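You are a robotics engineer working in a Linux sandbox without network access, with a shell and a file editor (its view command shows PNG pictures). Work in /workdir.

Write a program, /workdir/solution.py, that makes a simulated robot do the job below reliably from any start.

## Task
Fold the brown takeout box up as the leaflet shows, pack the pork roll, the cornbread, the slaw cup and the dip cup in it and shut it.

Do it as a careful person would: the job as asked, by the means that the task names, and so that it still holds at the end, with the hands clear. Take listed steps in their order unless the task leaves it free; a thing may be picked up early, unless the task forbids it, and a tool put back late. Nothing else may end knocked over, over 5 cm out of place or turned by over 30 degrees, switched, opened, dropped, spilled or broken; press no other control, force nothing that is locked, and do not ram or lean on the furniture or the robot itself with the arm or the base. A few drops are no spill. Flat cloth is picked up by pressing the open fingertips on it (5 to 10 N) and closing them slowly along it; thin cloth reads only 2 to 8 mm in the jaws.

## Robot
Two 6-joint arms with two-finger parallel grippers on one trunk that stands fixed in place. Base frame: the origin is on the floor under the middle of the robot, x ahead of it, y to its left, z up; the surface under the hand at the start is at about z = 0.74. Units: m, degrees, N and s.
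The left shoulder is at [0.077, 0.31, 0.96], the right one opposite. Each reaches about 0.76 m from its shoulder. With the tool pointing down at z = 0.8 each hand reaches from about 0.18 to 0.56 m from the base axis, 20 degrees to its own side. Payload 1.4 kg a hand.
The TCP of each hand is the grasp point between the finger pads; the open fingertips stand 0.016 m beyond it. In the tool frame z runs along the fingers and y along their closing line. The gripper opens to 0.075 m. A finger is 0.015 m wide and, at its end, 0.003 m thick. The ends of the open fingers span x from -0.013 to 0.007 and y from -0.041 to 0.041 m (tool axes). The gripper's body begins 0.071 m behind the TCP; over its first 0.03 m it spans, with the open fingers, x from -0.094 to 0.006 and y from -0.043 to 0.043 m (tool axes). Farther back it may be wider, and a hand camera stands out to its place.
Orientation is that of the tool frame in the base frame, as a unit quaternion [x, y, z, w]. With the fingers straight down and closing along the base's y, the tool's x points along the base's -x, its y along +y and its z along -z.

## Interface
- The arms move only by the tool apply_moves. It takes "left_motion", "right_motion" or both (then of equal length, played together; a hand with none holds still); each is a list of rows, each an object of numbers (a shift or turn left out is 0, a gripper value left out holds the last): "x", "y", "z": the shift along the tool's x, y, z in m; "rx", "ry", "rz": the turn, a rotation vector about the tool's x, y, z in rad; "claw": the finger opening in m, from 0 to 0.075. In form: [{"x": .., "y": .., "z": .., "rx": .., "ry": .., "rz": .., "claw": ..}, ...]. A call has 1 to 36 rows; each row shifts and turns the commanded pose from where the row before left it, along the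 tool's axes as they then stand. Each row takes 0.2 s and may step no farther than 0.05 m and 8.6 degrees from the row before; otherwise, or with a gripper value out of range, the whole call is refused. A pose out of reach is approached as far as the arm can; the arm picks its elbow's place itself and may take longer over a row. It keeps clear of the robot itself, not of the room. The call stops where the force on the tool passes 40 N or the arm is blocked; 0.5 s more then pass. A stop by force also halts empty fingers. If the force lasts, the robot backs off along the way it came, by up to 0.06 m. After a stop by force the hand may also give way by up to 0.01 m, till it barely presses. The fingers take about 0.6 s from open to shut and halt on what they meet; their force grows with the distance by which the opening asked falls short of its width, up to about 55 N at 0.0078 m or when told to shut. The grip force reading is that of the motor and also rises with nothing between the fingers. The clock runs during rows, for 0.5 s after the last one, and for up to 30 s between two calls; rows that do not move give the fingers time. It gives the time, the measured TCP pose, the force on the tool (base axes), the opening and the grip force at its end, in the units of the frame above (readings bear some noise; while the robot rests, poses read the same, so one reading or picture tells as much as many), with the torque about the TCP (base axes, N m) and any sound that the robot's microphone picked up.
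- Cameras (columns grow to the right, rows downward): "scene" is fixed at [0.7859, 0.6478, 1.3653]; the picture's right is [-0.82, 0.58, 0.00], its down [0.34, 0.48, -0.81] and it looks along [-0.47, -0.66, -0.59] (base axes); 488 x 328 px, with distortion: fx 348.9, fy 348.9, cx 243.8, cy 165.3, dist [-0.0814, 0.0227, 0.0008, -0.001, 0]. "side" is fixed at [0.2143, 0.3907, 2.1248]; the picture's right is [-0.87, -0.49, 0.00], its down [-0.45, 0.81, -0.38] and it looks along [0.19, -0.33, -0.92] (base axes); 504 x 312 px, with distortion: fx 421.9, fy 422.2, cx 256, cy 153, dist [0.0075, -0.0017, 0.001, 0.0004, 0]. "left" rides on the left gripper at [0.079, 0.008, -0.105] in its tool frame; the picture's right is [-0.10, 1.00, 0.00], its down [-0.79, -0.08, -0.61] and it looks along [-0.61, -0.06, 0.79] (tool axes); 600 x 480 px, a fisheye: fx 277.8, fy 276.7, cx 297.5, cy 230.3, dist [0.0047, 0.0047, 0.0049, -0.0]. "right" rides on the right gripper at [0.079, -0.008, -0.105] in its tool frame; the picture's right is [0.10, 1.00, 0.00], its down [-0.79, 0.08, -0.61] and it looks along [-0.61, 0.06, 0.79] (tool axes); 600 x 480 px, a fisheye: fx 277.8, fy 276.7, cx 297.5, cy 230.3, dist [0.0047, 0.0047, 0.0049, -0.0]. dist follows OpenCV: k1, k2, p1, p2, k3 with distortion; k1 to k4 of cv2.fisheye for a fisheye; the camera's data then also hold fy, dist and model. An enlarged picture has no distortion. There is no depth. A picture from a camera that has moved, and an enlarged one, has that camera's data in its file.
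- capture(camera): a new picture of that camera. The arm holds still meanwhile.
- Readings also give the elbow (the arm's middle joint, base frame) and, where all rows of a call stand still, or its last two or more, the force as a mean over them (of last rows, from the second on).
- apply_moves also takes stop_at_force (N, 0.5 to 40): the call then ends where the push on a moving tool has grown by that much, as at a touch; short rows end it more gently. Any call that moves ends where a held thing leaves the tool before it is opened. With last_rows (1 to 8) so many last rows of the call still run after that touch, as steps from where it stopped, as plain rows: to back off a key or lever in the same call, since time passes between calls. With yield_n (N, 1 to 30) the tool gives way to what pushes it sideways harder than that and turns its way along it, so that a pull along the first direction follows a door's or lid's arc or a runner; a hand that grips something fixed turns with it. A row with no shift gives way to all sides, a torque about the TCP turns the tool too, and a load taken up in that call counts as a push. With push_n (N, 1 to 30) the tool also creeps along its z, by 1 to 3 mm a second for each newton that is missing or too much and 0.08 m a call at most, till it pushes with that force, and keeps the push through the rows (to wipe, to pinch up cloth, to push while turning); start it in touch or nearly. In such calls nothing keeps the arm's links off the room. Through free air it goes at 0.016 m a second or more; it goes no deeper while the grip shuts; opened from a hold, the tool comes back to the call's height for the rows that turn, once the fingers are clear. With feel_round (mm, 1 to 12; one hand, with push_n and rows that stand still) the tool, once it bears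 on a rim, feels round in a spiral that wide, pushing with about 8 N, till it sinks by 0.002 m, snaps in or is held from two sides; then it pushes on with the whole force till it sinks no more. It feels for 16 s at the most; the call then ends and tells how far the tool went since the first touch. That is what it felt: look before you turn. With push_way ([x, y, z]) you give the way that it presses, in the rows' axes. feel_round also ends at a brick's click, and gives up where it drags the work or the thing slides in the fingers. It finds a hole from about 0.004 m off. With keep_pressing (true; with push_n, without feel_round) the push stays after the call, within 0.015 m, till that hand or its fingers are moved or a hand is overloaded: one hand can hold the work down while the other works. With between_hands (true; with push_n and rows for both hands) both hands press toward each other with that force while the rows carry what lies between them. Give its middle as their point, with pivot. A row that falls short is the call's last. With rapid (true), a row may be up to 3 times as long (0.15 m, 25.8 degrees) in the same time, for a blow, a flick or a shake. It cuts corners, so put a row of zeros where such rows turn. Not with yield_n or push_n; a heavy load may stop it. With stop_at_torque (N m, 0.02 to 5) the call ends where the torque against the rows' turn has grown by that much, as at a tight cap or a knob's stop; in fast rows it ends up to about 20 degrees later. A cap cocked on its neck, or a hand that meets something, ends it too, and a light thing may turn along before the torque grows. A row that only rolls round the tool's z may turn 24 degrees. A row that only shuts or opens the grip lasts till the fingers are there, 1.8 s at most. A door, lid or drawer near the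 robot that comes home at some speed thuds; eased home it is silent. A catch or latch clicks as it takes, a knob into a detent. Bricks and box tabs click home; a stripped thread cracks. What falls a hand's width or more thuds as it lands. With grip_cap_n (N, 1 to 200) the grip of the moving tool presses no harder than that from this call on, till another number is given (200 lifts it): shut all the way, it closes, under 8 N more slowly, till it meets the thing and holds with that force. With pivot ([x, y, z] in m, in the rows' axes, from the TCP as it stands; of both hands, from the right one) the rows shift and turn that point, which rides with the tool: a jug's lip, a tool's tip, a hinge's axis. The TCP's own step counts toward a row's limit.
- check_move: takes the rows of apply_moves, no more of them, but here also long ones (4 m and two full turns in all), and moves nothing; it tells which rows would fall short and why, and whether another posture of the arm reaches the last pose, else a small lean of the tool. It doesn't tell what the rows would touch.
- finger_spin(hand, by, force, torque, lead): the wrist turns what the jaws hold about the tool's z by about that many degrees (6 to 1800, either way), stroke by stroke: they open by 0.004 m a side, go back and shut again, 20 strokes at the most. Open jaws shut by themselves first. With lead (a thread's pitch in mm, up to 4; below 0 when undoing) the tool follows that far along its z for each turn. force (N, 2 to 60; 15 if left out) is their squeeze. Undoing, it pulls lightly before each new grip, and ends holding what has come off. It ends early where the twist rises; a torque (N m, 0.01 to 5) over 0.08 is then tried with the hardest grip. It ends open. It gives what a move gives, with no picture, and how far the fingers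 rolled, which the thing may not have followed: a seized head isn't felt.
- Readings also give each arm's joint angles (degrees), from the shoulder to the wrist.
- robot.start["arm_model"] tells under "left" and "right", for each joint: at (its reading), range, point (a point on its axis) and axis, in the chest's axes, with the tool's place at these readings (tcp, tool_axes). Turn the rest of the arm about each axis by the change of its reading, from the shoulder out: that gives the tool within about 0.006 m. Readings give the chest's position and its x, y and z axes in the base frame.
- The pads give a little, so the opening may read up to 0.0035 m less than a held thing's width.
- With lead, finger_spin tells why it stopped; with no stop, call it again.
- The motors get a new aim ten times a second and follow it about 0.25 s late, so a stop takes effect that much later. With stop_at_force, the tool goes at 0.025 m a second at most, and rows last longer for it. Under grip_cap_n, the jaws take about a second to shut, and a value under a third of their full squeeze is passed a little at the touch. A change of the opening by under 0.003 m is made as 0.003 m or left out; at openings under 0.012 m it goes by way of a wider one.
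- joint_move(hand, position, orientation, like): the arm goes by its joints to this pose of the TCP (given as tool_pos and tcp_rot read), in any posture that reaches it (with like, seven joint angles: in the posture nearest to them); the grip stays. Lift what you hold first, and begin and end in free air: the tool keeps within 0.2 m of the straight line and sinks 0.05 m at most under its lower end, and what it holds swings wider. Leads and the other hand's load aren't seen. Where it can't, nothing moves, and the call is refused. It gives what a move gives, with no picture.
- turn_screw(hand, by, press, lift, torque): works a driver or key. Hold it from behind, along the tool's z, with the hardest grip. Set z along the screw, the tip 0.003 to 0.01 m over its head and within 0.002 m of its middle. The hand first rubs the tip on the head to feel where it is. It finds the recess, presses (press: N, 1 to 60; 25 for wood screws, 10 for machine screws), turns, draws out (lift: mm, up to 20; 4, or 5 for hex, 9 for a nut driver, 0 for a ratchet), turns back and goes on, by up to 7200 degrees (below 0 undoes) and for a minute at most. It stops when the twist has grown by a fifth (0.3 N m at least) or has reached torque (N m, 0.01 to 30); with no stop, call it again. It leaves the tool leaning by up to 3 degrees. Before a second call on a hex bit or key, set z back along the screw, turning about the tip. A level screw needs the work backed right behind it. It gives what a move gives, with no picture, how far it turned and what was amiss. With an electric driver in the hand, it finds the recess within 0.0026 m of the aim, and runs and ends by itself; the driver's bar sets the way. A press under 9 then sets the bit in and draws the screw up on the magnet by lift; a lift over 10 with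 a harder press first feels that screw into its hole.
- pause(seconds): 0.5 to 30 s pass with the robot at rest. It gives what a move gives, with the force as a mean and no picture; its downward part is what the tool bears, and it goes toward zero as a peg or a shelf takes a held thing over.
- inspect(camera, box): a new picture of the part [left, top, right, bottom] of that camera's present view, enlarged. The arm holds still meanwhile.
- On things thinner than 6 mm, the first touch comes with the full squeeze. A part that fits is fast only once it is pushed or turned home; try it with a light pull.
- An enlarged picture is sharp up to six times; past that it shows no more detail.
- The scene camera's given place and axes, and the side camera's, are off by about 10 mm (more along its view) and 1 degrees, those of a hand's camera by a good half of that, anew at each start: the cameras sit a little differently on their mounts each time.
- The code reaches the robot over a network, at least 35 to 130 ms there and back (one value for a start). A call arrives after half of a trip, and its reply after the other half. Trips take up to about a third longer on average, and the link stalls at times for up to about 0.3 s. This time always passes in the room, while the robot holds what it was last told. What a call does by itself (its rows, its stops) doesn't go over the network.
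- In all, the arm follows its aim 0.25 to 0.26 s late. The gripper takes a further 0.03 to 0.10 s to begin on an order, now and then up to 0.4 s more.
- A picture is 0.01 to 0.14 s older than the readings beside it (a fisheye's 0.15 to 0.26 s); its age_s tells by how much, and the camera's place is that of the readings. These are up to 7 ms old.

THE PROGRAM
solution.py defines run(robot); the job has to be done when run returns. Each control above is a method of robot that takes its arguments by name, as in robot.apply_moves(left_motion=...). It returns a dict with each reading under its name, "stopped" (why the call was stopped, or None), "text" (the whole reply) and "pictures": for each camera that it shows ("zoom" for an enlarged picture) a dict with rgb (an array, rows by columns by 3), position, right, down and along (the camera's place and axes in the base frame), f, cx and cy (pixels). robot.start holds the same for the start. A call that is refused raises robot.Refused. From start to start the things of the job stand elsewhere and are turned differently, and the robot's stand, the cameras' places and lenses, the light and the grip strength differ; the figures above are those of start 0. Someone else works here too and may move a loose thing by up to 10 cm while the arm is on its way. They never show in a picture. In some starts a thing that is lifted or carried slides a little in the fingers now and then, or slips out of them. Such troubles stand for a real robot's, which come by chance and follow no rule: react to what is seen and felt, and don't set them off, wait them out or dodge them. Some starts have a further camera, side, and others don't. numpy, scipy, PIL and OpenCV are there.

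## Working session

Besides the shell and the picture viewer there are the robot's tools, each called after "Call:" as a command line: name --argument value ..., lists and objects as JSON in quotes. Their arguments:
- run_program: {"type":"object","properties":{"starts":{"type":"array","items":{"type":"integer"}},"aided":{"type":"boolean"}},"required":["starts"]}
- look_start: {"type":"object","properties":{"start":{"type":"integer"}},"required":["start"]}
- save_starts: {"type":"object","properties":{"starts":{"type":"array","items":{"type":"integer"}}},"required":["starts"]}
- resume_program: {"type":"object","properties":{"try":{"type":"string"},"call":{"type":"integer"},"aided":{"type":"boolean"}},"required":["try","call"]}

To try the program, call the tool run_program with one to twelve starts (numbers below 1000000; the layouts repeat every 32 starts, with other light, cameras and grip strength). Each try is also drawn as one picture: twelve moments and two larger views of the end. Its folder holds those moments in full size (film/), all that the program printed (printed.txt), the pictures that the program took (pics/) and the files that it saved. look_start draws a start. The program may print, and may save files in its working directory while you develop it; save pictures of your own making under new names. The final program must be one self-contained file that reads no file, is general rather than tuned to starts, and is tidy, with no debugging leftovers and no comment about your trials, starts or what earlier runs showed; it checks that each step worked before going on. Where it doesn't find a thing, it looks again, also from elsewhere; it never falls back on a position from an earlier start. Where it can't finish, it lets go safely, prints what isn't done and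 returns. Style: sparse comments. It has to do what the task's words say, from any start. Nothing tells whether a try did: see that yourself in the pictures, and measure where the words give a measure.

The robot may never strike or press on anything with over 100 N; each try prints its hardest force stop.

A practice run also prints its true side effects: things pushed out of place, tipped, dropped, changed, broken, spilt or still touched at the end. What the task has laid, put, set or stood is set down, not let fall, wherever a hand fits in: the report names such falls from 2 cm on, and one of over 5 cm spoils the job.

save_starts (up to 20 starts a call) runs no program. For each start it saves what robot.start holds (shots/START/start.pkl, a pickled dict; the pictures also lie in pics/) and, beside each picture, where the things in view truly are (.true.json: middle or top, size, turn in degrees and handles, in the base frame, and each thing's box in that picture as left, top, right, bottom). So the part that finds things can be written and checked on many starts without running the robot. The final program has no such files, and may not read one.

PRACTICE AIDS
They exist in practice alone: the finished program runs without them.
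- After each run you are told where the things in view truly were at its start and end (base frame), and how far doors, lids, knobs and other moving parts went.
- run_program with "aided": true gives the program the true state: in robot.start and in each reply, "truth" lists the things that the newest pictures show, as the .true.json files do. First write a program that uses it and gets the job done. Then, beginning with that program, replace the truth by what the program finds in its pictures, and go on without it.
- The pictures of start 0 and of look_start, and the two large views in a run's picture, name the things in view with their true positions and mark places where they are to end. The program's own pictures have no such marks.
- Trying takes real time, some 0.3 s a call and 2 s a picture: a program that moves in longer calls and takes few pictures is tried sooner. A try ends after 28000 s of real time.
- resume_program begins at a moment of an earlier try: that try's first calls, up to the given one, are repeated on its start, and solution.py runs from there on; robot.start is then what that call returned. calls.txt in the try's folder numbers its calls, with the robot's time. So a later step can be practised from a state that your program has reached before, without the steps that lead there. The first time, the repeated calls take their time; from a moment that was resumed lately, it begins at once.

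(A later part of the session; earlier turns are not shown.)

```bash
cd /workdir && cat lg.sh x_full.txt; cat dbg/dbg.py | head -220; cat build.py
```

```text
#!/bin/bash
# lg.sh run start : log without the bulky lines
grep -vE '^ (tips|misfit|fixed|table|blank|\[)' runs/$1_start$2/log.txt | cut -c1-${3:-200}
TRIES = 4
TROUBLES = 10
HALT = lambda job, step: TAP.t > 1750


import pickle, time, sys, traceback, resource
np.set_printoptions(suppress=True, linewidth=220, precision=1)
LOG = None
SETTLE = open("settle.txt", "w", buffering=1)
TAP = None
def log(*a):
    global LOG
    LOG = LOG or open('log.txt', 'w')
    print(re.sub(r' +', ' ', ' '.join(str(x) for x in a)).replace('[ ', '['), file=LOG, flush=True)
LONG = {'back wall': 'back', 'right back ear': 'near back ear', 'right side': 'near', 'left back ear': 'far back ear', 'lid': 'lid', 'left side': 'far', 'right lid wing': 'near wing', 'front wall': 'front',
        'left lid wing': 'far wing', 'right front ear': 'near front ear', 'wall top': 'top', 'inner wall': 'inner', 'left front ear': 'far front ear', 'lid flap': 'flap'}
def abbr(n): return ''.join(w[0] for w in n.split()) if ' ' in n else n
class Tap:
    def __init__(s, robot, n=0):
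        s.r, s.start, s.Refused, s.n, s.t = robot, robot.start, robot.Refused, n, 0
        s.now, s.known, s.off, s.last = {}, {}, None, robot.start
        s.take(robot.start, True)
        for p in s.start.get('pictures', {}).values(): p['call'] = 0
    def take(s, r, moved):
        if moved: s.now = {}
        for t in r.get('truth') or []:
            if t['name'] == 'brown takeout box': s.now['box'] = (*t['centre'][:2], t['yaw'], t['tilt'])
            elif 'now' in t: s.now[LONG[t['name'][18:]]] = t['now']
            elif t['name'] in Food.KINDS: s.now[t['name']] = (*t['centre'], t['yaw'], t['tilt'])
        s.known.update(s.now)
    def __getattr__(s, name):
        def call(**kw):
            try: r = getattr(s.r, name)(**kw)
            except s.Refused as e:
                log('REFUSED', name, e); raise
            s.n += 1; s.last = r; s.t = r.get('t', s.t)
            s.take(r, name not in ('capture', 'inspect'))
            for p in (r.get('pictures') or {}).values(): p['call'] = s.n
            if name not in ('capture', 'inspect'):
                x = ' | '.join(l for l in r['text'].split('\n') if not l.startswith(('t:', 'left_', 'right_', 'left joints', 'right joints', 'chest', 'stops so far', 'truth')))[:330]
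                if r.get('stopped') or 'heard' in x or 'out of reach' in x or name == 'joint_move': log('  !!', s.n, name, x)
            return r
        return call
def tstr(name=None):
    o = TAP.now; b = o.get('box')
    out = f"<{b[0]*1000:.0f} {b[1]*1000:.0f} {b[2] % 360:.0f}{' t%d' % b[3] if b[3] else ''}> " if b else ''
    keys = [k for k in NAMES if k in o and (k in name if isinstance(name, (list, tuple)) else k == name if name else abs(o[k]) > 1.6)]
    return out + ' '.join(f'{abbr(k)}={o[k]:.0f}' for k in keys)
def fstr(name):
    f = TAP.now.get(name)
    return '<%.0f %.0f %.0f %.0f t%.0f>' % (f[0] * 1000, f[1] * 1000, f[2] * 1000, f[3], f[4]) if f else '<?>'
def say(arm, t, tip, slid):
    names = CHAIN if t.name == 'inner' else ['back', 'lid'] if t.name == 'lid' else ['back', 'lid', 'flap'] if isinstance(t, Cage) else [t.name]
    rel = {'near': ['near front ear'], 'far': ['far front ear']}.get(t.name, [t.name.split()[0]] if 'ear' in t.name.split() else ['back', 'lid'] if 'wing' in t.name else list(WALLS + FRONT_EARS) if t.name == 'inner' else [])
    if SAY: SAY(arm, t)
    log('    ', TAP.n, abbr(t.name), ' '.join('%.0f' % t.box.angles[n] for n in names), 'err', np.round((arm.pos - tip) @ t.box.R * 1000).astype(int), 'pin', np.round((slid @ t.box.R * 1000)[:2]).astype(int), tstr(list(names) + rel))
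def st(tag, p, a):
    c, Q = a.pose(a.q); w = a.width; s = np.sign(Q[:, 1] @ p.M[:, 0]); d = Q[:, 1] * s * (w / 2 + 0.001)
    O = p.box.bent({p.name: 0}).hinge(p.name)[0]; c = c + Q[:, 0] * p.corner
    f = lambda v: '(%.1f %.1f)' % tuple(((v - O) @ p.M * 1000)[::2])
    log('    ', TAP.n, tag, 'A', f(c - d), 'B', f(c + d), 'phi %.1f' % np.degrees(np.arcsin(unit(d)[2])), 'w %.1f' % (w * 1e3), 'sq', a.squeeze, 'F %.0f' % norm(vec(*a.reply.get(a.name + '_wrist_force', ZERO))), tstr(CHAIN if p.name == 'inner' else p.name))
class Pk(pickle.Pickler):
    def persistent_id(s, o):
        if isinstance(o, type) and globals().get(o.__name__) is o and o.__module__ == Box.__module__: return o.__name__
        if o is TAP and o is not None: return 'TAP'
class Un(pickle.Unpickler):
    def persistent_load(s, k): return globals()[k]
NOTES = None
def note(kind, **data):
    global NOTES
    NOTES = NOTES or open('notes.pkl', 'wb')
    if 'shots' in data: data['shots'] = [(*s.args, {k: v for k, v in s.lens.items() if k != 'rgb'}) for s in data['shots']]
    Pk(NOTES).dump(dict(data, kind=kind, call=TAP.n, truth=dict(TAP.now), known=dict(TAP.known), off=TAP.off)); NOTES.flush()
OVERRIDE = True
def true_pose():
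    b = TAP.now.get('box')
    return None if b is None or TAP.off is None else vec(*b[:3]) + TAP.off
def judge(cell, seen):
    box, p = cell.box, true_pose()
    if p is None:
        log('  LOOK', TAP.n, seen, box.pose * [1000, 1000, 1], ' '.join('%s=%.0f' % (abbr(k), v) for k, v in box.angles.items() if v)); return seen
    e = box.pose - p; e[2] = wrap(e[2])
    bad = norm(e[:2]) > 0.008 or abs(e[2]) > 2.5 or not seen
    true = dict(TAP.now)
    if 'top' in true and 'inner' in true: true['inner'] += true['top'] - box.angles['top']
    else: true.pop('inner', None)
    true.pop('top', None)
    wrong = [k for k in NAMES if k in true and abs(true[k] - box.angles[k]) > (8 if k != 'inner' or true[k] < 120 else 30)]
    log('  LOOK', TAP.n, seen, 'err', e * [1000, 1000, 1], ' '.join('%s=%.0f/%s' % (abbr(k), v, '%.0f' % true[k] if k in true else '?') for k, v in box.angles.items() if v or abs(true.get(k, 0)) > 2), 'WRONG' * bool(bad or wrong), wrong or '')
    if OVERRIDE:
        if bad: box.set(*p)
        box.angles.update({k: true[k] for k in wrong})
        return True
    return seen
def judge_food(cell, name, found, near, spread, floor):
    f = TAP.now.get(name)
    if TAP.off is None and 'box' in TAP.known:
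        TAP.off = cell.box.pose - TAP.known['box'][:3]; TAP.off[2] = wrap(TAP.off[2]); log('  off', TAP.off * [1000, 1000, 1])
    if f is None:
        log('  FOOD', TAP.n, name, found and found.pose * [1000, 1000, 1], found and '%.2f %.0f' % found.fit); return found
    true = Food(name, *(vec(*f[:2]) + TAP.off[:2]), f[3], floor)
    there = (np.abs(true.c - near)[:2] < spread).all()
    e = None
    if found:
        e = found.pose - true.pose; per = true.turns()[1]; e[2] = 0 if true.round else (e[2] + per / 2) % per - per / 2
    bad = there != bool(found) and (not found or norm(e[:2]) > 0.015) or found and (norm(e[:2]) > 0.015 or abs(e[2]) > 10)
    log('  FOOD', TAP.n, name, 'err', None if e is None else e * [1000, 1000, 1], found and '%.2f %.0f' % found.fit, 'WRONG' * bool(bad), '' if there else 'not there')
    return (true if there else None) if bad and OVERRIDE else found
class Halt(Exception): pass
HALT = lambda job, step: False
def checkpoint(job, step):
    log('== %s (try %d) call %d t %.0f cpu %.0f' % (step, job.tries[step] + 1, TAP.n, TAP.t, time.process_time()), job.box.pose * [1000, 1000, 1])
    with open('ck_%d.pkl' % TAP.n, 'wb') as f:
        pics = job.lenses; job.lenses = {k: dict(p, rgb=np.broadcast_to(np.uint8(0), p['rgb'].shape).shape) for k, p in pics.items()}
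        Pk(f).dump((job, TAP.n, TAP.off, TAP.known, RANDOM.bit_generator.state)); job.lenses = pics
    if HALT(job, step): raise Halt()
def load_job(path):
    job, TAP.n, TAP.off, TAP.known, RANDOM.bit_generator.state = Un(open(path, 'rb')).load()
    for step in STEPS: job.tries.setdefault(step, 0); job.shunned.setdefault(step, [])
    job.lenses = {k: dict(p, rgb=np.zeros(p['rgb'], np.uint8)) for k, p in job.lenses.items()}
    return job
RESUME = SAY = None
VARY = lambda down, inward, edge: (inward, edge)
EXTRA = None
_print = print
def print(*a, **k):
    if 'file' not in k: log('PRINT', *a)
    _print(*a, **k)
def run(robot):
    global TAP
    TAP = Tap(robot)
    global RESUME
    if isinstance(RESUME, dict): RESUME = next((p for t, p in RESUME.items() if abs(t - robot.start['t']) < 1.01), None)
    job = load_job(RESUME) if RESUME else Job(TAP)
    try:
        try:
            if not RESUME: job.survey()
            EXTRA(job) if EXTRA else job.work()
        except (Failed, robot.Refused) as reason:
            print(f'Stopped: {reason}. Not done: {", ".join(job.left())}.')
            job.free_hands()
    except Halt: pass
    except Exception: log(traceback.format_exc())
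    log('END call', TAP.n, 't', TAP.t, 'cpu %.0f' % time.process_time(), 'mem', resource.getrusage(0).ru_maxrss // 1024, ' '.join('%s=%.0f' % (abbr(k), TAP.known[k]) for k in NAMES if k in TAP.known))
def layout_of(start):
    lay = pickle.load(open('/workdir/layouts.pkl', 'rb'))
    c = next(t for t in start['truth'] if t['name'] == 'brown takeout box')
    return min(lay if isinstance(lay, dict) else range(len(lay)), key=lambda n: norm(vec(*lay[n]['box'][:2]) - c['centre'][:2]) + abs(wrap(lay[n]['box'][2] - c['yaw'])) / 300)
#!/usr/bin/env python3
# build.py dev [tail text from stdin] | final
import sys, glob, re
src = ''.join(open(f).read() for f in sorted(glob.glob('/workdir/src/?_*.py')))
def dev(tail=''): return src + open('/workdir/dbg/dbg.py').read() + tail
def final(): return ''.join(l for l in src.splitlines(True) if not l.rstrip().endswith('#D'))
if __name__ == '__main__':
    text = final() if sys.argv[1] == 'final' else dev(' '.join(sys.argv[2:]).replace('\\n', '\n') + '\n')
    compile(text, 'solution.py', 'exec')
    open('/workdir/solution.py', 'w').write(text); print(len(text.splitlines()), 'lines')
```

```bash
cd /workdir && for s in 2 8 11 14 18 22 23 24 26 27 30 4; do echo "== $s"; grep -h -E "WRONG|Trouble|Stopped" runs/097_start$s/log.txt runs/097_start$s/printed.txt | cut -c1-260 | uniq | head -14; done
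```

```text
== 2
 FOOD 694 pork roll err [-83.7 -12.1 34.6] 0.53 175 WRONG 
PRINT Trouble at the step "pack": the left arm was held up (stopped in row 10 (left hand): the held thing left the tool; the commanded pose is now the measured one)
 FOOD 728 cornbread err None None WRONG 
 LOOK 1011 True err [0.4 -0.9 -0.6] front=91/90 top=81/? inner=109/98 flap=65/? near=88/90 nbe=86/86 nfe=90/90 nw=92/? far=90/89 fbe=83/82 ffe=90/90 fw=93/? WRONG ['inner']
 LOOK 1097 True err [-0.8 -0.6 0.2] front=90/90 top=81/? inner=110/98 back=89/88 lid=103/91 flap=85/88 near=91/? nbe=86/90 nfe=90/90 nw=88/? far=90/? fbe=83/89 ffe=90/90 fw=93/? WRONG ['inner', 'lid']
Trouble at the step "pack": the left arm was held up (stopped in row 10 (left hand): the held thing left the tool; the commanded pose is now the measured one)
== 8
PRINT Stopped: the step "top" does not succeed. Not done: top, pack, far wing, near wing, flap, back, shut.
Stopped: the step "top" does not succeed. Not done: top, pack, far wing, near wing, flap, back, shut.
== 11
PRINT Trouble at the step "near": the right arm was held up (stopped in row 2 (right hand): the held thing left the tool; the commanded pose is now the measured one)
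PRINT Trouble at the step "near": the fingers have slipped over the edge of the near panel
PRINT Trouble at the step "near": there is no room for the pork roll
PRINT Trouble at the step "far": the right arm was held up (stopped in row 2 (right hand): the force on the tool passed its limit at 40 N (the readings are from after the stop); the commanded pose is now the measured one)
 FOOD 513 pork roll err None None WRONG 
PRINT Trouble at the step "near front ear": the left arm was held up (stopped in row 2 (left hand): the force on the tool passed its limit at 40 N (the readings are from after the stop); the commanded pose is now the measured one)
 FOOD 627 pork roll err None None WRONG 
 LOOK 777 True err [-0.5 0.1 -0.3] inner=9/9 near=82/82 nbe=88/? nfe=92/90 far=80/89 fbe=88/88 ffe=91/91 WRONG ['far']
PRINT Trouble at the step "top": something is in the way of the right hand
 FOOD 848 pork roll err None None WRONG 
PRINT Trouble at the step "top": something is in the way of the right hand
 FOOD 866 pork roll err None None WRONG 
PRINT Trouble at the step "top": something is in the way of the right hand
 FOOD 905 pork roll err None None WRONG 
== 14
 LOOK 511 True err [0.2 1. -0. ] inner=16/15 near=80/80 nbe=84/? nfe=91/88 far=81/80 fbe=90/91 ffe=93/80 WRONG ['far front ear']
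PRINT Trouble at the step "top": the inner panel is stuck
PRINT Trouble at the step "top": the left arm was held up (stopped in row 2 (left hand): the force on the tool passed its limit at 41 N (the readings are from after the stop); the commanded pose is now the measured one)
PRINT Trouble at the step "top": the inner panel is stuck
PRINT Trouble at the step "top": something is in the way of the left hand
PRINT Stopped: the step "top" does not succeed. Not done: top, pack, far wing, near wing, flap, back, shut.
Trouble at the step "top": the inner panel is stuck
Trouble at the step "top": the left arm was held up (stopped in row 2 (left hand): the force on the tool passed its limit at 41 N (the readings are from after the stop); the commanded pose is now the measured one)
Trouble at the step "top": the inner panel is stuck
Trouble at the step "top": something is in the way of the left hand
Stopped: the step "top" does not succeed. Not done: top, pack, far wing, near wing, flap, back, shut.
== 18
 LOOK 961 True err [-0.2 -0.9 -0.2] front=53/59 inner=34/21 near=71/? nbe=93/91 nfe=90/90 far=69/? fbe=88/88 ffe=90/88 WRONG ['inner']
 LOOK 1060 True err [0.9 -0.8 -1. ] front=53/59 inner=37/21 near=87/? nbe=93/91 nfe=90/90 far=86/? fbe=88/88 ffe=90/88 WRONG ['inner']
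PRINT Stopped: the step "top" does not succeed. Not done: top, pack, far wing, near wing, flap, back, shut.
Stopped: the step "top" does not succeed. Not done: top, pack, far wing, near wing, flap, back, shut.
== 22
 LOOK 518 True err [0.1 -0.7 0.5] inner=12/13 near=83/83 nbe=88/? nfe=89/87 far=81/? fbe=85/85 ffe=86/77 WRONG ['far front ear']
 LOOK 636 True err [-0.1 1. 0.1] front=100/90 inner=148/179 near=90/? nbe=88/86 nfe=90/90 far=90/? fbe=85/85 ffe=90/? WRONG ['front', 'inner']
 FOOD 677 pork roll err None None WRONG 
 LOOK 1047 True err [0.2 -1.9 0.5] front=89/? top=81/? inner=109/98 flap=62/62 near=90/90 nbe=88/86 nfe=90/90 nw=93/93 far=89/? fbe=85/? ffe=90/? fw=93/93 WRONG ['inner']
PRINT Trouble at the step "shut": the box has moved
PRINT Trouble at the step "shut": there is no place for the step "shut"
PRINT Stopped: the step "shut" does not succeed. Not done: shut.
Trouble at the step "shut": the box has moved
Trouble at the step "shut": there is no place for the step "shut"
Stopped: the step "shut" does not succeed. Not done: shut.
== 23
PRINT Trouble at the step "far": the hands can't move the box
PRINT Stopped: the step "far" does not succeed. Not done: far, far front ear, near front ear, far back ear, near back ear, inner, top, pack, far wing, near wing, flap, back, shut.
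Trouble at the step "far": the hands can't move the box
Stopped: the step "far" does not succeed. Not done: far, far front ear, near front ear, far back ear, near back ear, inner, top, pack, far wing, near wing, flap, back, shut.
== 24
PRINT Stopped: the left arm was held up (out of reach). Not done: near, far, far front ear, near front ear, far back ear, near back ear, inner, top, pack, far wing, near wing, flap, back, shut.
Stopped: the left arm was held up (out of reach). Not done: near, far, far front ear, near front ear, far back ear, near back ear, inner, top, pack, far wing, near wing, flap, back, shut.
== 26
PRINT Trouble at the step "far": the far panel stays flat
PRINT Trouble at the step "top": the left arm was held up (stopped in row 2 (left hand): the force on the tool passed its limit at 42 N (the readings are from after the stop); the commanded pose is now the measured one)
 LOOK 808 True err [0.2 0.2 -0.6] front=45/? inner=35/22 near=90/? nbe=90/90 nfe=90/87 far=86/? fbe=86/86 ffe=90/? WRONG ['inner']
PRINT Trouble at the step "top": the left arm was held up (stopped in row 2 (left hand): the force on the tool passed its limit at 41 N (the readings are from after the stop); the commanded pose is now the measured one)
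PRINT Trouble at the step "top": the left arm was held up (stopped in row 2 (left hand): the force on the tool passed its limit at 42 N (the readings are from after the stop); the commanded pose is now the measured one)
PRINT Stopped: the step "top" does not succeed. Not done: top, pack, far wing, near wing, flap, back, shut.
Trouble at the step "far": the far panel stays flat
Trouble at the step "top": the left arm was held up (stopped in row 2 (left hand): the force on the tool passed its limit at 42 N (the readings are from after the stop); the commanded pose is now the measured one)
Trouble at the step "top": the left arm was held up (stopped in row 2 (left hand): the force on the tool passed its limit at 41 N (the readings are from after the stop); the commanded pose is now the measured one)
Trouble at the step "top": the left arm was held up (stopped in row 2 (left hand): the force on the tool passed its limit at 42 N (the readings are from after the stop); the commanded pose is now the measured one)
Stopped: the step "top" does not succeed. Not done: top, pack, far wing, near wing, flap, back, shut.
== 27
PRINT Trouble at the step "inner": there is no room for the pork roll
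PRINT Trouble at the step "inner": the right arm was held up (stopped in row 2 (right hand): the held thing left the tool; the commanded pose is now the measured one)
PRINT Trouble at the step "inner": the left arm was held up (stopped in row 3 (left hand): the held thing left the tool; the commanded pose is now the measured one)
PRINT Trouble at the step "inner": there is no room for the pork roll
PRINT Trouble at the step "inner": the hands can't get at the slaw cup
 FOOD 621 slaw cup err [12.4 12.6 0. ] 0.73 31 WRONG 
PRINT Trouble at the step "inner": there is no room for the pork roll
PRINT Trouble at the step "inner": the right arm was held up (stopped in row 2 (right hand): the held thing left the tool; the commanded pose is now the measured one)
 LOOK 848 True err [-0.3 0.4 0.1] front=99/90 inner=161/179 near=89/? nbe=90/88 nfe=90/90 far=90/89 fbe=87/88 ffe=90/? WRONG ['front']
 FOOD 888 pork roll err None None WRONG 
 LOOK 1055 True err [0.6 -0.8 0.3] front=88/90 top=81/? inner=110/98 near=89/89 nbe=90/88 nfe=90/90 far=89/? fbe=87/88 ffe=90/? fw=24/24 WRONG ['inner']
 LOOK 1233 True err [0.3 -0.7 0.1] front=89/90 top=81/? inner=109/98 flap=61/61 near=89/89 nbe=90/88 nfe=90/90 nw=96/? far=89/? fbe=87/? ffe=90/? fw=95/95 WRONG ['inner']
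Trouble at the step "inner": there is no room for the pork roll
Trouble at the step "inner": the right arm was held up (stopped in row 2 (right hand): the held thing left the tool; the commanded pose is now the measured one)
== 30
PRINT Trouble at the step "near": the right arm was held up (stopped in row 2 (right hand): the force on the tool passed its limit at 40 N (the readings are from after the stop); the commanded pose is now the measured one)
 FOOD 92 pork roll err [0.4 -2. 36.3] 0.74 101 WRONG 
PRINT Trouble at the step "top": the left arm was held up (stopped in row 2 (left hand): the force on the tool passed its limit at 40 N (the readings are from after the stop); the commanded pose is now the measured one)
PRINT Stopped: the step "top" does not succeed. Not done: top, pack, far wing, near wing, flap, back, shut.
Trouble at the step "near": the right arm was held up (stopped in row 2 (right hand): the force on the tool passed its limit at 40 N (the readings are from after the stop); the commanded pose is now the measured one)
Trouble at the step "top": the left arm was held up (stopped in row 2 (left hand): the force on the tool passed its limit at 40 N (the readings are from after the stop); the commanded pose is now the measured one)
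Stopped: the step "top" does not succeed. Not done: top, pack, far wing, near wing, flap, back, shut.
== 4
PRINT Trouble at the step "near": the left arm was held up (stopped in row 2 (left hand): the arm was blocked (hand on something outside); the commanded pose is now the measured one)
PRINT Trouble at the step "far front ear": the far front ear panel is stuck
 LOOK 669 True err [2.5 1.4 -0.4] front=56/? inner=4/22 near=81/? nbe=89/87 nfe=94/90 far=78/78 fbe=89/88 ffe=89/? WRONG ['inner']
PRINT Trouble at the step "top": the left arm was held up (stopped in row 2 (left hand): the force on the tool passed its limit at 40 N (the readings are from after the stop); the commanded pose is now the measured one)
PRINT Trouble at the step "top": the inner panel is stuck
PRINT Trouble at the step "top": the left arm was held up (stopped in row 2 (left hand): the arm was blocked (hand on something outside); the commanded pose is now the measured one)
PRINT Stopped: the step "top" does not succeed. Not done: top, pack, far wing, near wing, flap, back, shut.
Trouble at the step "near": the left arm was held up (stopped in row 2 (left hand): the arm was blocked (hand on something outside); the commanded pose is now the measured one)
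Trouble at the step "far front ear": the far front ear panel is stuck
Trouble at the step "top": the left arm was held up (stopped in row 2 (left hand): the force on the tool passed its limit at 40 N (the readings are from after the stop); the commanded pose is now the measured one)
Trouble at the step "top": the inner panel is stuck
Trouble at the step "top": the left arm was held up (stopped in row 2 (left hand): the arm was blocked (hand on something outside); the commanded pose is now the measured one)
Stopped: the step "top" does not succeed. Not done: top, pack, far wing, near wing, flap, back, shut.
```

```bash
cd /workdir && ./lg.sh 097 22 | awk '/== back/{p=1} p' | head -90; echo; ./lg.sh 097 2 | awk '/== shut/{p=1} p' | head -30
```

```text
== back (try 1) call 1047 t 1434 cpu 219 [553. 110.7 134. ]
 try back [410. 30. 157.7] cost 0.33 merit 0.74
 haul 0.98 left 1 [553. 110.7 134. ] [410. 30. 157.7]
 glance left 145 0.99 142 [-3. -2.4 0.2]
 wall front 9.0 30.7 <572 113 134> front=90 top=81 inner=99 near=90 nbe=86 nfe=90 far=89 fbe=84 ffe=90
 left [-1.1 0.3 -1.3] <433 34 159> front=90 top=81 inner=99 near=90 nbe=86 nfe=90 far=89 fbe=84 ffe=90
 fit 0.96 794
 LOOK 1066 True err [0.1 -1.5 0.2] front=89/? top=81/? inner=100/? flap=61/62 near=90/90 nbe=88/86 nfe=90/90 nw=93/93 far=89/? fbe=85/? ffe=90/? fw=92/93 
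 pair 0.75 back right z [-0. -0.1 -1. ] x [-0. 1. -0.1] pin [25. 10.] [-0.6 0. -0.8]
 glance left 144 0.93 156 [1.6 -0.7 -0.2]
 pin left [-4.7 0.8 -3.2]
 glance right 115 1.00 98 [-0.1 -0.7 1.6]
 wing 2.2 54.4
 1080 fw 92 err [0 3 -5] pin [0 0] <432 34 159> back=9 lid=-2 fw=92
 1081 fw 92 err [1 2 -4] pin [0 0] <432 34 159> back=18 lid=2 fw=92
 1082 fw 92 err [1 4 -7] pin [0 0] <432 34 159> back=28 lid=3 fw=92
 1083 fw 92 err [1 5 -6] pin [1 1] <432 34 159> back=41 lid=4 fw=92
 1084 fw 92 err [0 7 -6] pin [0 0] <433 34 159> back=53 lid=3 fw=92
 held <433 34 159> front=90 top=81 inner=98 back=53 lid=3 near=90 nbe=87 nfe=90 fbe=87 fw=92
 fit 0.96 704
 LOOK 1095 True err [0.6 -0.3 0.3] front=90/? top=81/? inner=102/? back=18/18 lid=-1/-1 flap=62/62 near=90/90 nbe=88/87 nfe=90/90 nw=92/93 far=89/? fbe=85/? ffe=90/? fw=92/92 
== shut (try 1) call 1095 t 1503 cpu 228 [416.3 34.3 158.8]
 try shut [410. 70. 165.7] cost 0.13 merit 0.18
 try shut [410. 30. 165.7] cost 0.16 merit 0.18
 try shut [450. 70. 165.7] cost 0.21 merit 0.18
 try shut [370. 30. 165.7] cost 0.24 merit 0.18
 try shut [430. 70. 149.7] cost 0.27 merit 0.45
 try shut [450. 110. 158.8] cost 0.27 merit 0.45
 try shut [450. 30. 158.8] cost 0.27 merit 0.45
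 try shut [410. -10. 158.8] cost 0.28 merit 0.45
 haul 1.00 left 1 [416.3 34.3 158.8] [430. 70. 149.7]
 glance left 118 0.93 134 [-0.6 -2.6 -0.2]
 wall front 8.8 31.5 <433 36 159> front=90 top=82 inner=98 flap=62 near=90 nbe=87 nfe=90 far=89 fbe=86 ffe=90
 left [-0.3 1.1 -1.4] <448 72 150> front=90 top=82 inner=98 flap=62 near=90 nbe=87 nfe=90 far=89 fbe=86 ffe=90
 fit 0.96 784
 LOOK 1114 True err [1.5 -0.4 0.1] front=89/? top=81/? inner=108/? back=18/18 lid=-2/-2 flap=62/62 near=90/90 nbe=88/87 nfe=90/90 nw=92/93 far=88/? fbe=85/86 ffe=90/? fw=91/92 
 try shut [410. 70. 165.7] cost 0.13 merit 0.18
 try shut [410. 30. 165.7] cost 0.16 merit 0.18
 try shut [450. 70. 165.7] cost 0.21 merit 0.18
 try shut [370. 30. 165.7] cost 0.24 merit 0.18
 try shut [430. 70. 149.7] cost 0.27 merit 0.45
 try shut [450. 110. 165.7] cost 0.27 merit 0.45
 try shut [450. 30. 157.7] cost 0.28 merit 0.45
 try shut [410. -10. 157.7] cost 0.28 merit 0.45
 shut 0.46 right [0.1 -0.5 -0.9] [-0.6 0.1 -0.8] [-0. -0.5 -0.9]
 glance right 36 0.19 128 [-0.2 0.5 -0.2]
PRINT Trouble at the step "shut": the box has moved
 fit 0.95 799
 LOOK 1124 True err [1.6 -0.3 0.1] front=89/? top=81/? inner=108/? back=17/18 flap=62/62 near=90/90 nbe=88/87 nfe=90/90 nw=91/93 far=89/? fbe=85/86 ffe=90/? fw=90/92 
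== shut (try 2) call 1124 t 1563 cpu 267 [432.3 72.3 149.6]
 try shut [410. 70. 165.7] cost 0.13 merit 0.14
 try shut [410. 30. 165.7] cost 0.16 merit 0.14
 try shut [450. 70. 165.7] cost 0.21 merit 0.14
 try shut [370. 30. 165.7] cost 0.24 merit 0.14
 try shut [430. 70. 149.7] cost 0.27 merit 0.42
 try shut [450. 110. 165.7] cost 0.27 merit 0.42
 try shut [450. 30. 157.7] cost 0.28 merit 0.42
 try shut [410. -10. 157.7] cost 0.28 merit 0.42
 shut 0.43 right [0.1 -0.5 -0.9] [-0.6 0.1 -0.8] [-0. -0.5 -0.9]
 glance right 33 0.21 130 [-0.1 0.9 -0.4]
PRINT Trouble at the step "shut": the box has moved
 fit 0.95 800
 LOOK 1134 True err [1.5 -0.4 0.1] front=89/? top=81/? inner=108/? back=17/18 flap=62/62 near=90/90 nbe=88/87 nfe=90/90 nw=91/93 far=89/? fbe=85/86 ffe=90/? fw=90/92 
== shut (try 3) call 1134 t 1595 cpu 293 [432.3 72.2 149.6]
 try shut [410. 70. 165.7] cost 0.13 merit 0.14
 try shut [410. 30. 165.7] cost 0.16 merit 0.14
 try shut [450. 70. 165.7] cost 0.21 merit 0.14
 try shut [370. 30. 165.7] cost 0.24 merit 0.14
 try shut [450. 110. 165.7] cost 0.27 merit 0.14
 try shut [450. 30. 157.7] cost 0.28 merit 0.14
 try shut [410. -10. 157.7] cost 0.28 merit 0.14
 try shut [370. -10. 165.7] cost 0.32 merit 0.14
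PRINT Trouble at the step "shut": there is no place for the step "shut"
 fit 0.95 798
 LOOK 1138 True err [1.5 -0.5 0.1] front=89/? top=81/? inner=108/? back=17/18 flap=62/62 near=90/90 nbe=88/87 nfe=90/90 nw=91/93 far=89/? fbe=85/86 ffe=90/? fw=89/92 
== shut (try 3) call 1138 t 1595 cpu 321 [432.2 72.1 149.6]
 try shut [410. 70. 165.7] cost 0.13 merit 0.14
 try shut [410. 30. 165.7] cost 0.16 merit 0.14
 try shut [450. 70. 165.7] cost 0.21 merit 0.14
 try shut [370. 30. 165.7] cost 0.24 merit 0.14
 try shut [450. 110. 165.7] cost 0.27 merit 0.14
 try shut [450. 30. 157.7] cost 0.28 merit 0.14
 try shut [410. -10. 157.7] cost 0.28 merit 0.14
 try shut [370. -10. 165.7] cost 0.32 merit 0.14
PRINT Trouble at the step "shut": there is no place for the step "shut"
 fit 0.95 796
 LOOK 1142 True err [1.5 -0.7 0.1] front=89/? top=81/? inner=108/? back=17/18 flap=62/62 near=90/90 nbe=88/87 nfe=90/90 nw=91/93 far=89/? fbe=85/86 ffe=90/? fw=89/92 
== shut (try 3) call 1142 t 1595 cpu 346 [432.2 71.9 149.5]
 try shut [410. 70. 165.7] cost 0.13 merit 0.14
 try shut [410. 30. 165.7] cost 0.16 merit 0.14

== shut (try 1) call 1043 t 1518 cpu 279 [431.9 101.4 180.8]
 shut 0.81 right [-0.2 -0.6 -0.8] [-0.1 0.1 -1. ] [-0. -0.6 -0.8]
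 glance right 217 0.97 218 [0.5 -1.8 -1.4]
 1049 lid 31 3 err [1 0 1] pin [0 0] <434 100 181> back=32 lid=2
 1050 lid 44 4 err [1 -1 0] pin [0 0] <434 100 181> back=44 lid=5
 1051 lid 57 6 err [3 1 -3] pin [0 0] <434 100 181> back=55 lid=8
 1052 lid 70 7 err [-3 -1 2] pin [0 0] <434 100 181> back=69 lid=9
 1053 lid 83 8 err [-1 0 2] pin [0 0] <434 100 181> back=82 lid=9
 1054 lid 89 9 err [1 -1 -1] pin [0 0] <434 100 181> back=89 lid=9
 1055 lid 90 25 err [-1 1 1] pin [0 0] <434 100 181> back=90 lid=24
 1056 lid 90 40 err [-1 -6 7] pin [0 0] <434 100 181> back=90 lid=39
 1057 lid 90 55 err [-2 -1 2] pin [0 0] <434 100 180> back=90 lid=53
 1058 lid 90 67 err [-1 -1 -2] pin [0 0] <434 100 180> back=90 lid=66
 glance left 86 0.97 89 [0.3 0.2 0.5]
 caged <434 100 180> front=90 top=82 inner=97 lid=68 flap=66 near=90 nw=92 far=89 ffe=90 fw=93
 pin right [-0.4 -4.5 -5.1]
 1075 flap 86 71 80 err [4 -1 -7] pin [0 0] <434 100 180> back=86 lid=74 flap=79
 1076 flap 86 71 80 err [4 1 0] pin [0 0] <434 100 180> back=85 lid=72 flap=79
 1077 flap 86 71 95 err [2 4 1] pin [1 -1] <435 95 179> back=85 lid=73 flap=86
 1078 flap 86 71 108 err [2 2 -1] pin [1 -2] <435 94 179> back=85 lid=73 flap=97
 1079 flap 86 76 108 err [2 1 -1] pin [1 -2] <435 94 179> back=86 lid=77 flap=99
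 1080 flap 86 82 108 err [2 2 3] pin [1 -2] <435 94 179> back=87 lid=81 flap=98
 1081 flap 88 81 93 err [-3 1 -1] pin [0 0] <435 95 179> back=88 lid=81 flap=93
 1082 flap 88 86 93 err [-2 -2 -5] pin [0 0] <435 95 179> back=88 lid=88 flap=92
 1083 flap 88 86 93 err [3 -4 -4] pin [0 0] <435 95 179> back=88 lid=88 flap=91
 1084 flap 88 86 93 err [2 -4 0] pin [0 0] <435 95 179> back=88 lid=88 flap=91
 1085 flap 88 86 93 err [1 -2 -1] pin [0 0] <435 95 179> back=88 lid=88 flap=91
 1086 flap 88 93 93 err [0 -1 0] pin [0 0] <435 95 179> back=88 lid=92 flap=88
 fit 0.90 753
 LOOK 1097 True err [-0.8 -0.6 0.2] front=90/90 top=81/? inner=110/98 back=89/88 lid=103/91 flap=85/88 near=91/? nbe=86/90 nfe=90/90 nw=88/? far=90/? fbe=83/89 ffe=90/90 fw=93/? WRONG ['inner', 'lid']
```

```bash
cd /workdir && cat src/c_see.py
```

```text
def project(lens, Q):
    x, y, z, d = Q[..., 0], Q[..., 1], Q[..., 2], lens.get('dist')
    if lens.get('model') == 'fisheye':
        r = np.hypot(x, y)
        angle = np.arctan2(r, z)
        a2 = angle * angle
        scale = angle * (1 + a2 * (d[0] + a2 * (d[1] + a2 * (d[2] + a2 * d[3])))) / np.maximum(r, 1e-9)
        u, v = x * scale, y * scale
    else:
        z = np.maximum(z, 1e-4)
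        u, v = x / z, y / z
        if d is not None:
            r2 = np.minimum(u * u + v * v, 2)
            k = 1 + r2 * (d[0] + r2 * (d[1] + r2 * d[4]))
            u, v = u * k + 2 * d[2] * u * v + d[3] * (r2 + 2 * u * u), v * k + d[2] * (r2 + 2 * v * v) + 2 * d[3] * u * v
    return np.stack([lens['cx'] + lens['f'] * u, lens['cy'] + lens.get('fy', lens['f']) * v], -1)


def sights(lens, uv):
    """Near enough, the lines of sight of these pixels in the camera's axes."""
    xy = (uv - [lens['cx'], lens['cy']]) / lens['f']
    r = norm(xy)[..., None] + 1e-9
    if lens.get('model') == 'fisheye':
        angle = r / (1 + lens['dist'][0] * r * r)
        return np.concatenate([xy * np.sin(angle) / r, np.cos(angle)], -1)
    return unit(np.concatenate([xy, 1 + lens.get('dist', [0])[0] * r * r], -1))


def told_pose(picture):
    U, _, V = np.linalg.svd(np.array([picture['right'], picture['down'], picture['along']], float).T)
    return np.array(picture['position'], float), U @ V


def sample(image, uv):
    flat = np.float32(uv).reshape(-1, 2)
    rows = np.resize(flat, (len(flat) // 1024 + 1, 1024, 2))
    values = cv2.remap(image, rows, None, cv2.INTER_LINEAR, borderValue=(np.nan,) * 4)
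    return values.reshape(-1, *image.shape[2:])[:len(flat)].reshape(uv.shape[:-1] + image.shape[2:])


def ramp(x, low, high):
    return np.clip((x - low) / (high - low), 0, 1)


def pierce(eye, rays, slab):
    """How far along each ray the slab is met; infinite where it isn't."""
    middle, R, half = slab
    start, way = (eye - middle) @ R, rays @ R + 1e-9
    near, far = (-start / way - np.abs(half / way)).max(-1), (-start / way + np.abs(half / way)).min(-1)
    return np.where((far > near) & (near > 0), near, np.inf)


def balance(picture):
    """Gains that make grey things grey."""
    rgb = cv2.blur(np.float32(picture['rgb']), (5, 5))[::5, ::5].reshape(-1, 3)
    cast = np.log(rgb[(rgb.min(1) > 25) & (rgb.max(1) < 240)])
    cast -= cast.mean(1, keepdims=True)
    usual = np.median(cast, 0)
    for _ in range(3):
        usual = np.median(cast[norm(cast - usual) < 0.1], 0)
    return np.float32(np.exp(-usual))


class Shot:
    """A picture with its camera's place, how unsure that is, and what the robot hides in it."""

    def __init__(self, picture, pose, doubt, gains, balls, slabs):
        self.lens, (self.eye, self.R), self.doubt = picture, pose, np.repeat(doubt, 3)
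        self.rgb = cv2.GaussianBlur(np.float32(picture['rgb']), (0, 0), 0.8) * gains
        height, width = self.rgb.shape[:2]
        grid = np.stack(np.meshgrid(np.arange(2, width + 3, 6), np.arange(2, height + 3, 6)), -1)
        self.rays = np.float32(sights(picture, grid) @ self.R.T)
        offsets = np.float32(balls[0] - self.eye)
        spread = (balls[1] + 0.001 + 0.012 * norm(offsets)) / norm(offsets)
        hidden = (self.rays @ unit(offsets).T > np.sqrt(np.maximum(1 - spread ** 2, 0)) + (spread > 0.7)).any(-1)
        if picture.get('model') == 'fisheye':
            hidden |= norm(grid - [picture['cx'], picture['cy']]) > 1.05 * picture['f']
        self.hidden, self.maps = hidden | self.covered(slabs), {}
        self.args = picture.get('call'), pose, doubt, gains, balls  #D

    def covered(self, slabs):
        return np.any([np.isfinite(pierce(self.eye, self.rays, slab)) for slab in slabs], 0)

    def without(self, slabs=()):
        """A copy in which these slabs count as hidden, too."""
        shot = copy.copy(self)
        shot.hidden, shot.maps = self.hidden | self.covered(slabs), {}
        return shot

    def uv(self, P):
        return project(self.lens, (P - self.eye.astype(P.dtype)) @ self.R.astype(P.dtype))

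    def read(self, tint, P):
        """The value of one of the TINTS, or the greatest of several, at these points; not a number where they aren't seen."""
        if isinstance(tint, tuple):
            return np.max([self.read(one, P) for one in tint], 0)
        if tint not in self.maps:
            veil = self.hidden.repeat(6, 0).repeat(6, 1)[:self.rgb.shape[0], :self.rgb.shape[1]]
            self.maps[tint] = np.float32(np.where(veil, np.nan, TINTS[tint](*cv2.split(self.rgb))))
        return sample(self.maps[tint], self.uv(P))


def card(r, g, b):
    return ramp((r - b) / (r + g + b + 30), 0.04, 0.09)


TINTS = {
    'card': card,
    'warmth': lambda r, g, b: (r - b) / 40,
    'paper': lambda r, g, b: ramp(b / np.percentile(g[::8, ::8], 25).clip(45, 95), 1.15, 1.7) * (1 - card(r, g, b)),
    'light': lambda r, g, b: np.log(r + g + b + 30),
    'red': lambda r, g, b: ramp((r - 2 * g + b) / (r + g + b + 30), 0.025, 0.065),
    'yellow': lambda r, g, b: ramp((g - b) / (r + g + b + 30), 0.1, 0.135) * (r > g),
    'green': lambda r, g, b: np.maximum(ramp(np.minimum(g - b, 3 * (g - r)) / (r + g + b + 30), 0.02, 0.07), 0.6 * ramp(np.minimum(g, g + b - r + 40), 225, 240)),
}
SHARP = {'card': 'warmth'}


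def locate(thing, shots, spread, gaps, count=2000, screens=()):
    """Moves the thing to where its marks fit the pictures best, within the spread; tells how well they fit and how many are seen."""
    poses = thing.pose + RANDOM.uniform(-1, 1, (count, 3)) * spread
    poses[0], spread = thing.pose, vec(*spread) * 2.5 / count ** (1 / 3)
    for gap in gaps:
        score, seen = 0, 1e-9
        turns, places = np.float32(rz(-poses[:, 2])), np.float32(poses * [1, 1, 0] + UP * thing.floor)[:, None]
        for shot in shots:
            for tint, P, weight in thing.marks(shot.eye, gap):
                for slab in screens:
                    P = P[pierce(shot.eye, P - shot.eye, slab) > 1]
                values = shot.read(tint, np.float32(thing.b(P)) @ turns + places)
                score, seen = score + weight * np.nansum(2 * values - 1, 1), seen + abs(weight) * np.isfinite(values).sum(1)
        best = np.argsort(-score)[:30]
        thing.set(*poses[best[0]])
        poses = poses[best[(RANDOM.uniform(size=400) ** 2 * 30).astype(int)]] + RANDOM.normal(size=(400, 3)) * spread
        poses[0], spread = thing.pose, spread / 2
    return score[best[0]] / seen[best[0]], seen[best[0]]


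def find_edges(shot, tint, P, N, reach):
    """How far out from each point the tint falls off, and the size of a pixel there."""
    pixel = 0.001 / norm(shot.uv(P + N * 0.001) - shot.uv(P)).clip(0.05)
    half = int(np.clip(reach / np.median(pixel) / 0.7, 3, 22))
    step = np.maximum(reach / half, 0.5 * pixel)
    marks = np.arange(-half - 2, half + 3)
    profile = shot.read(SHARP.get(tint, tint), P[:, None] + N[:, None] * (step[:, None] * marks)[..., None])
    fall = np.nan_to_num(profile[:, :-4] + profile[:, 1:-3] - profile[:, 3:-1] - profile[:, 4:]) / 2
    k, rows = np.argmax(fall * (1 - 0.3 * np.abs(marks[2:-2]) / half), 1), np.arange(len(P))
    a, b, c = (fall[rows, np.clip(k + i, 0, 2 * half)] for i in (-1, 0, 1))
    offset = (k - half + np.clip(0.5 * (a - c) / np.minimum(a - 2 * b + c, -1e-6), -0.5, 0.5)) * step
    beyond = shot.read(tint, P + N * (offset + 3 * step)[:, None])
    return np.where((b > 0.2) & (k > 0) & (k < 2 * half) & (beyond < 0.6), offset, np.nan), pixel


def carried(names):
    """Which panels turn with one of these hinges."""
    return CARRIES[:, [NAMES.index(name) for name in names]].any(1)


def refine(thing, shots, reaches, free=(0.03, 0.03, 8), hinges=None, skip=()):
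    """Fits the thing's pose, the named hinges and the cameras' places to the outlines; tells how many points agree in each picture."""
    hinges = hinges or {}
    own = 3 + len(hinges)
    sigma = np.concatenate([free, list(hinges.values())] + [shot.doubt for shot in shots]) + 1e-7
    done = np.zeros(len(sigma))
    for reach in reaches:
        rows, offsets, pixels, counts = [], [], [], []
        for k, shot in enumerate(shots):
            P, N, owner = thing.contour(shot.eye)
            offset, pixel = find_edges(shot, thing.tint, P, N, reach + 0.5 * shot.doubt[0])
            P, N, owner, pixel, offset = (a[np.isfinite(offset) & ~carried(skip)[owner]] for a in (P, N, owner, pixel, offset))
            J = np.zeros((len(P), len(sigma)))
            J[:, :2], J[:, 2] = N[:, :2], np.radians(np.cross(P - thing.c, N)[:, 2])
            for i, name in enumerate(hinges):
                O, M = thing.hinge(name)
                J[:, 3 + i] = -np.radians(np.cross(P - O, N) @ M[:, 1]) * CARRIES[owner, NAMES.index(name)]
            J[:, own + 6 * k:own + 6 * k + 6] = -np.c_[N, np.cross(P - shot.eye, N)]
            rows.append(J * sigma)
            offsets.append(offset)
            pixels.append(pixel)
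            counts.append(np.full(len(P), k))
        J, offset, pixel = (np.concatenate(a) for a in (rows, offsets, pixels))
        noise, error = np.hypot(0.6 * pixel, 0.0005), offset
        for share in (1, 0.5, 0.25, 0.15, 0.15):
            scale = np.maximum(reach * share, noise)
            weight = 1 / (1 + (error / scale / 1.5) ** 2) ** 2 / scale ** 2
            x = np.linalg.solve(J.T @ (J * weight[:, None]) + np.eye(len(sigma)), J.T @ (weight * offset) - done)
            error = offset - J @ x
        done, x = done + x, x * sigma
        thing.set(*(thing.pose + x[:3]))
        for name, turn in zip(hinges, x[3:]):
            thing.angles[name] += turn
        for shot, change in zip(shots, x[own:].reshape(-1, 6)):
            shot.eye, shot.R = shot.eye + change[:3], expm(change[3:]) @ shot.R
    return np.bincount(np.concatenate(counts)[np.abs(error) < 2 * noise], minlength=len(shots))


def outline_share(box, shots):
    """The share of the box's visible outline at which the pictures show an edge, and how many points that is of."""
    found = seen = 0
    for shot in shots:
        P, N, _ = box.contour(shot.eye)
        offset, pixel = find_edges(shot, 'card', P, N, 0.005)
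        shown = np.isfinite(shot.read('card', P - N * 0.006) + shot.read('card', P + N * 0.006))
        found, seen = found + (shown & (np.abs(offset) < np.maximum(0.002, pixel))).sum(), seen + shown.sum()
    return found / max(seen, 1), seen


def evidence(box, name, picked, shots):
    """How well the picked edges, which that hinge carries, show in the pictures."""
    total, (O, M) = 0.0, box.hinge(name)
    for shot in shots:
        P, N, hidden, backed = box.edges(shot.eye, picked)
        inside, outside = (shot.read('card', P + N * gap) for gap in (-0.002, 0.002))
        light = shot.read('light', P[:, None] + N[:, None] * np.arange(-0.002, 0.0021, 0.001)[:, None])
        step = ramp(np.abs(light[:, 2:] - light[:, :-2]).max(1), 0.04, 0.2)
        value = np.where(backed, inside - 1 + (0.7 * step - 0.3) * ~CREASED[picked], inside - outside - 0.5)
        total += np.nansum(value * ~hidden * ramp(norm(np.cross(P - O, M[:, 1])), 0.005, 0.035))
    return total


def scan(box, name, shots, unknown):
    """Score and angle of the hinge's best fit, leaning a little toward the expected one; the whole outline decides between peaks."""
    def whole(box):
        if unknown:
            return scan(box, unknown[0], shots, [])[0]
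        outlines = [(shot, *box.contour(shot.eye)[:2]) for shot in shots]
        return sum(np.nansum(shot.read('card', P - N * 0.004) - shot.read('card', P + N * 0.004) - 0.7) for shot, P, N in outlines)

    picked = (carried([name]) & ~carried(unknown))[OWNER]
    angles = np.arange(-50 if name in EARS else 0, {'inner': 177, 'front': 95, 'back': 95}.get(name, 131), 1.0 if name in ('back', 'lid') else 2.0)
    scores = np.array([evidence(box.bent({name: angle}), name, picked, shots) for angle in angles])
    scan.last = angles, scores  #D
    scores += 1.5 * np.exp(-((angles - box.angles[name]) / 10) ** 2)
    peaks = [k for k in np.argsort(-scores) if scores[k] >= scores[max(0, k - 4):k + 5].max()][:3] + [0]
    return max((scores[k] + whole(box.bent({name: angles[k]})), angles[k]) for k in peaks)


def find_fingertip(picture, gains, guess, up):
    """The pixel of a dark finger's apex, if it stands before card."""
    k, r, up = 4, 20, unit(up)
    side = vec(-up[1], up[0])
    a, b = np.meshgrid(*[np.arange(-r * k, r * k + 1) / k] * 2)
    uv = guess + a[..., None] * side - b[..., None] * up
    rgb = sample(np.float32(picture['rgb']), uv) * gains
    red, brown = rgb[..., 0], card(*cv2.split(cv2.GaussianBlur(rgb, (0, 0), 0.8 * k)))
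    low, high = np.percentile(red, (2, 60))
    count, labels, stats, _ = cv2.connectedComponentsWithStats(np.uint8(red < (low + high) / 2))
    if not high > low + 50 or count < 2:
        return None
    largest = 1 + np.argmax(stats[1:, 4])
    finger, top = labels == largest, stats[largest, 1]
    x = np.nonzero(finger[top:top + 3 * k])[1].mean()
    if not (5 * k < top < (2 * r - 10) * k and 7 * k < x < (2 * r - 7) * k and finger[-1].any() and finger[top + 8 * k].sum() < 19 * k):
        return None
    window = np.s_[top - 4 * k:top + 8 * k, int(x) - 7 * k:int(x) + 7 * k]
    around = cv2.dilate(np.uint8(finger), np.ones((4 * k + 1, 4 * k + 1)))[window] == 0
    return guess + (x / k - r) * side - (top / k - r) * up if brown[window][around].min() > 0.5 else None


def find_blank(shots):
    """The flat blank, with the cameras' places fitted to it; None if it isn't seen."""
    rough = Box(0.45, 0, 0)
    locate(rough, shots, (0.3, 0.5, 180), (0.04, 0.035, 0.025), 9000)
    tries = []
    for box in (rough, Box(*rough.w(0, 0.15, 0)[:2], rough.yaw + 180)):
        copies = [copy.copy(shot) for shot in shots]
        locate(box, copies, (0.06, 0.06, 10), (0.025, 0.02, 0.015), 600)
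        tries.append((refine(box, copies, (0.04, 0.025, 0.015, 0.008, 0.004, 0.002)).sum(), box, copies))
    (worse, *_), (count, box, copies) = sorted(tries, key=lambda t: t[0])
    shots[:] = copies
    log('   blank', count, worse)  #D
    return box if count > 100 and count > 1.2 * worse else None


def find_leaflet(shots):
    for _ in range(3):
        leaflet = Leaflet(0.6, 0, 0)
        fit, seen = locate(leaflet, shots, (0.4, 0.7, 180), (0.04, 0.03, 0.02, 0.012, 0.008), 15000)
        if fit > 0.45 and seen > 40:
            return leaflet
    return None


def find_food(name, shots, near, spread, screens, floor=TABLE):
    """The food, if it is seen within the spread round that place."""
    kind = Food(name, 0, 0, 0)
    steps = np.arange(-spread - 0.05, spread + 0.05, 0.004)
    P = np.float32(np.stack(np.meshgrid(near[0] + steps, near[1] + steps, floor + kind.size[2] - 0.003), -1)[:, :, 0])
    values = np.float32([shot.read(kind.tint, P) for shot in shots])
    tint = np.nansum(values, 0) / np.float32(np.isfinite(values).sum(0) + 0.5)
    spots = cv2.GaussianBlur(tint, (0, 0), 1.7 if kind.long else 3) - cv2.GaussianBlur(tint, (0, 0), 8)
    spots *= np.abs(P - near)[..., :2].max(-1) < spread
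    peaks = np.nonzero((spots >= cv2.dilate(spots, np.ones((11, 11)))) & (spots > max(0.08, 0.5 * spots.max())))
    turn, best = 0 if kind.round else kind.turns()[1] / 2, (0.45, None)
    for place in [near, *P[peaks][np.argsort(-spots[peaks])[:4]]]:
        food = Food(name, *place[:2], 0, floor)
        locate(food, shots, (0.012, 0.012, turn), (0.008,), 500, screens)
        fit, seen = locate(food, shots, (0.006, 0.006, turn / 3), (0.007, 0.005), 300, screens)
        food.fit = fit, seen  #D
        if fit > best[0] and seen > 25:
            best = fit, food
    if best[1]:
        locate(best[1], shots, (0.003, 0.003, turn / 10), (0.003, 0.002, 0.0015), 300, screens)
    return best[1]


def find_table(shots, box):
    """The table's edges are the straight steps from dark to light round the blank."""
    def steps(azimuths, reach):
        out, along = hor(azimuths)[:, None, None], hor(azimuths + 90)[:, None, None]
        P = np.float32(box.c + out * reach[..., None, None] + along * np.arange(-0.6, 0.61, 0.04)[:, None])
        total = 0
        for shot, dark in zip(shots, darks):
            below = np.float32(((shot.eye - P) * out).sum(-1) > 0)[..., None] * np.float32(UP * 0.02)
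            light = shot.read('light', P - below)
            total = total + np.nansum(np.clip((light[:, 2:] - light[:, :-2]) / 0.3, -1, 1) * (light[:, :-2] < dark + 0.6), -1)
        return total.max(1), np.take_along_axis(reach + 0 * azimuths[:, None], total.argmax(1)[:, None] + 1, 1)[:, 0]

    P, N, _ = box.contour(box.c + 100 * UP)
    darks = [np.nanmedian(np.r_[shot.read('light', P + N * 0.015), 5.4]) for shot in shots]
    yaws = box.yaw - 44 + np.arange(0, 360, 2.0)
    strength, reach = (a.reshape(4, -1) for a in steps(yaws, np.arange(0.06, 0.8, 0.012)[None]))
    k = np.argmax(strength.sum(0))
    turns, seen = yaws[k] + np.arange(-2, 2.1, 0.25), strength[:, k] > 8
    fine = np.array([steps(turns + 90 * side, reach[side, k] + np.arange(-0.03, 0.031, 0.003)[None]) for side in range(4)])
    i = np.argmax(seen @ fine[:, 0])
    table = Table(turns[i] if seen.any() else box.yaw, np.where(seen, fine[:, 1, i], -np.inf))
    table.reaches += table.outs @ box.c
    log('   table', strength[:, k].round(), table.yaw, table.reaches * 1000)  #D
    return table


def fit_box(box, shots, turned, spread, loose):
    """Fits the box's pose and hinges to the pictures; tells whether they agree with it."""
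    trial, shots = box.bent({}), [copy.copy(shot) for shot in shots]
    if spread:
        locate(trial, shots, (spread, spread, 250 * spread), (0.025, 0.015, 0.008) if spread > 0.05 else (0.012, 0.008), int(30000 * spread))
        refine(trial, shots, (0.012, 0.006), skip=turned)

    def fit(skip=()):
        refine(trial, shots, (0.008, 0.004, 0.002), hinges={name: 4 for name in (*loose, *turned) if trial.angles[name]}, skip=skip)

    for k, name in enumerate(turned):
        fit(turned[k:])
        trial.angles[name] = scan(trial, name, shots, [n for n in turned[k + 1:] if name in lineage(n)])[1]
    fit()
    share, seen = outline_share(trial, shots)
    log('   fit %.2f' % share, seen)  #D
    if share < 0.7 or seen < 60:
        return False
    box.set(*trial.pose)
    box.angles.update(trial.angles)
    return True
```

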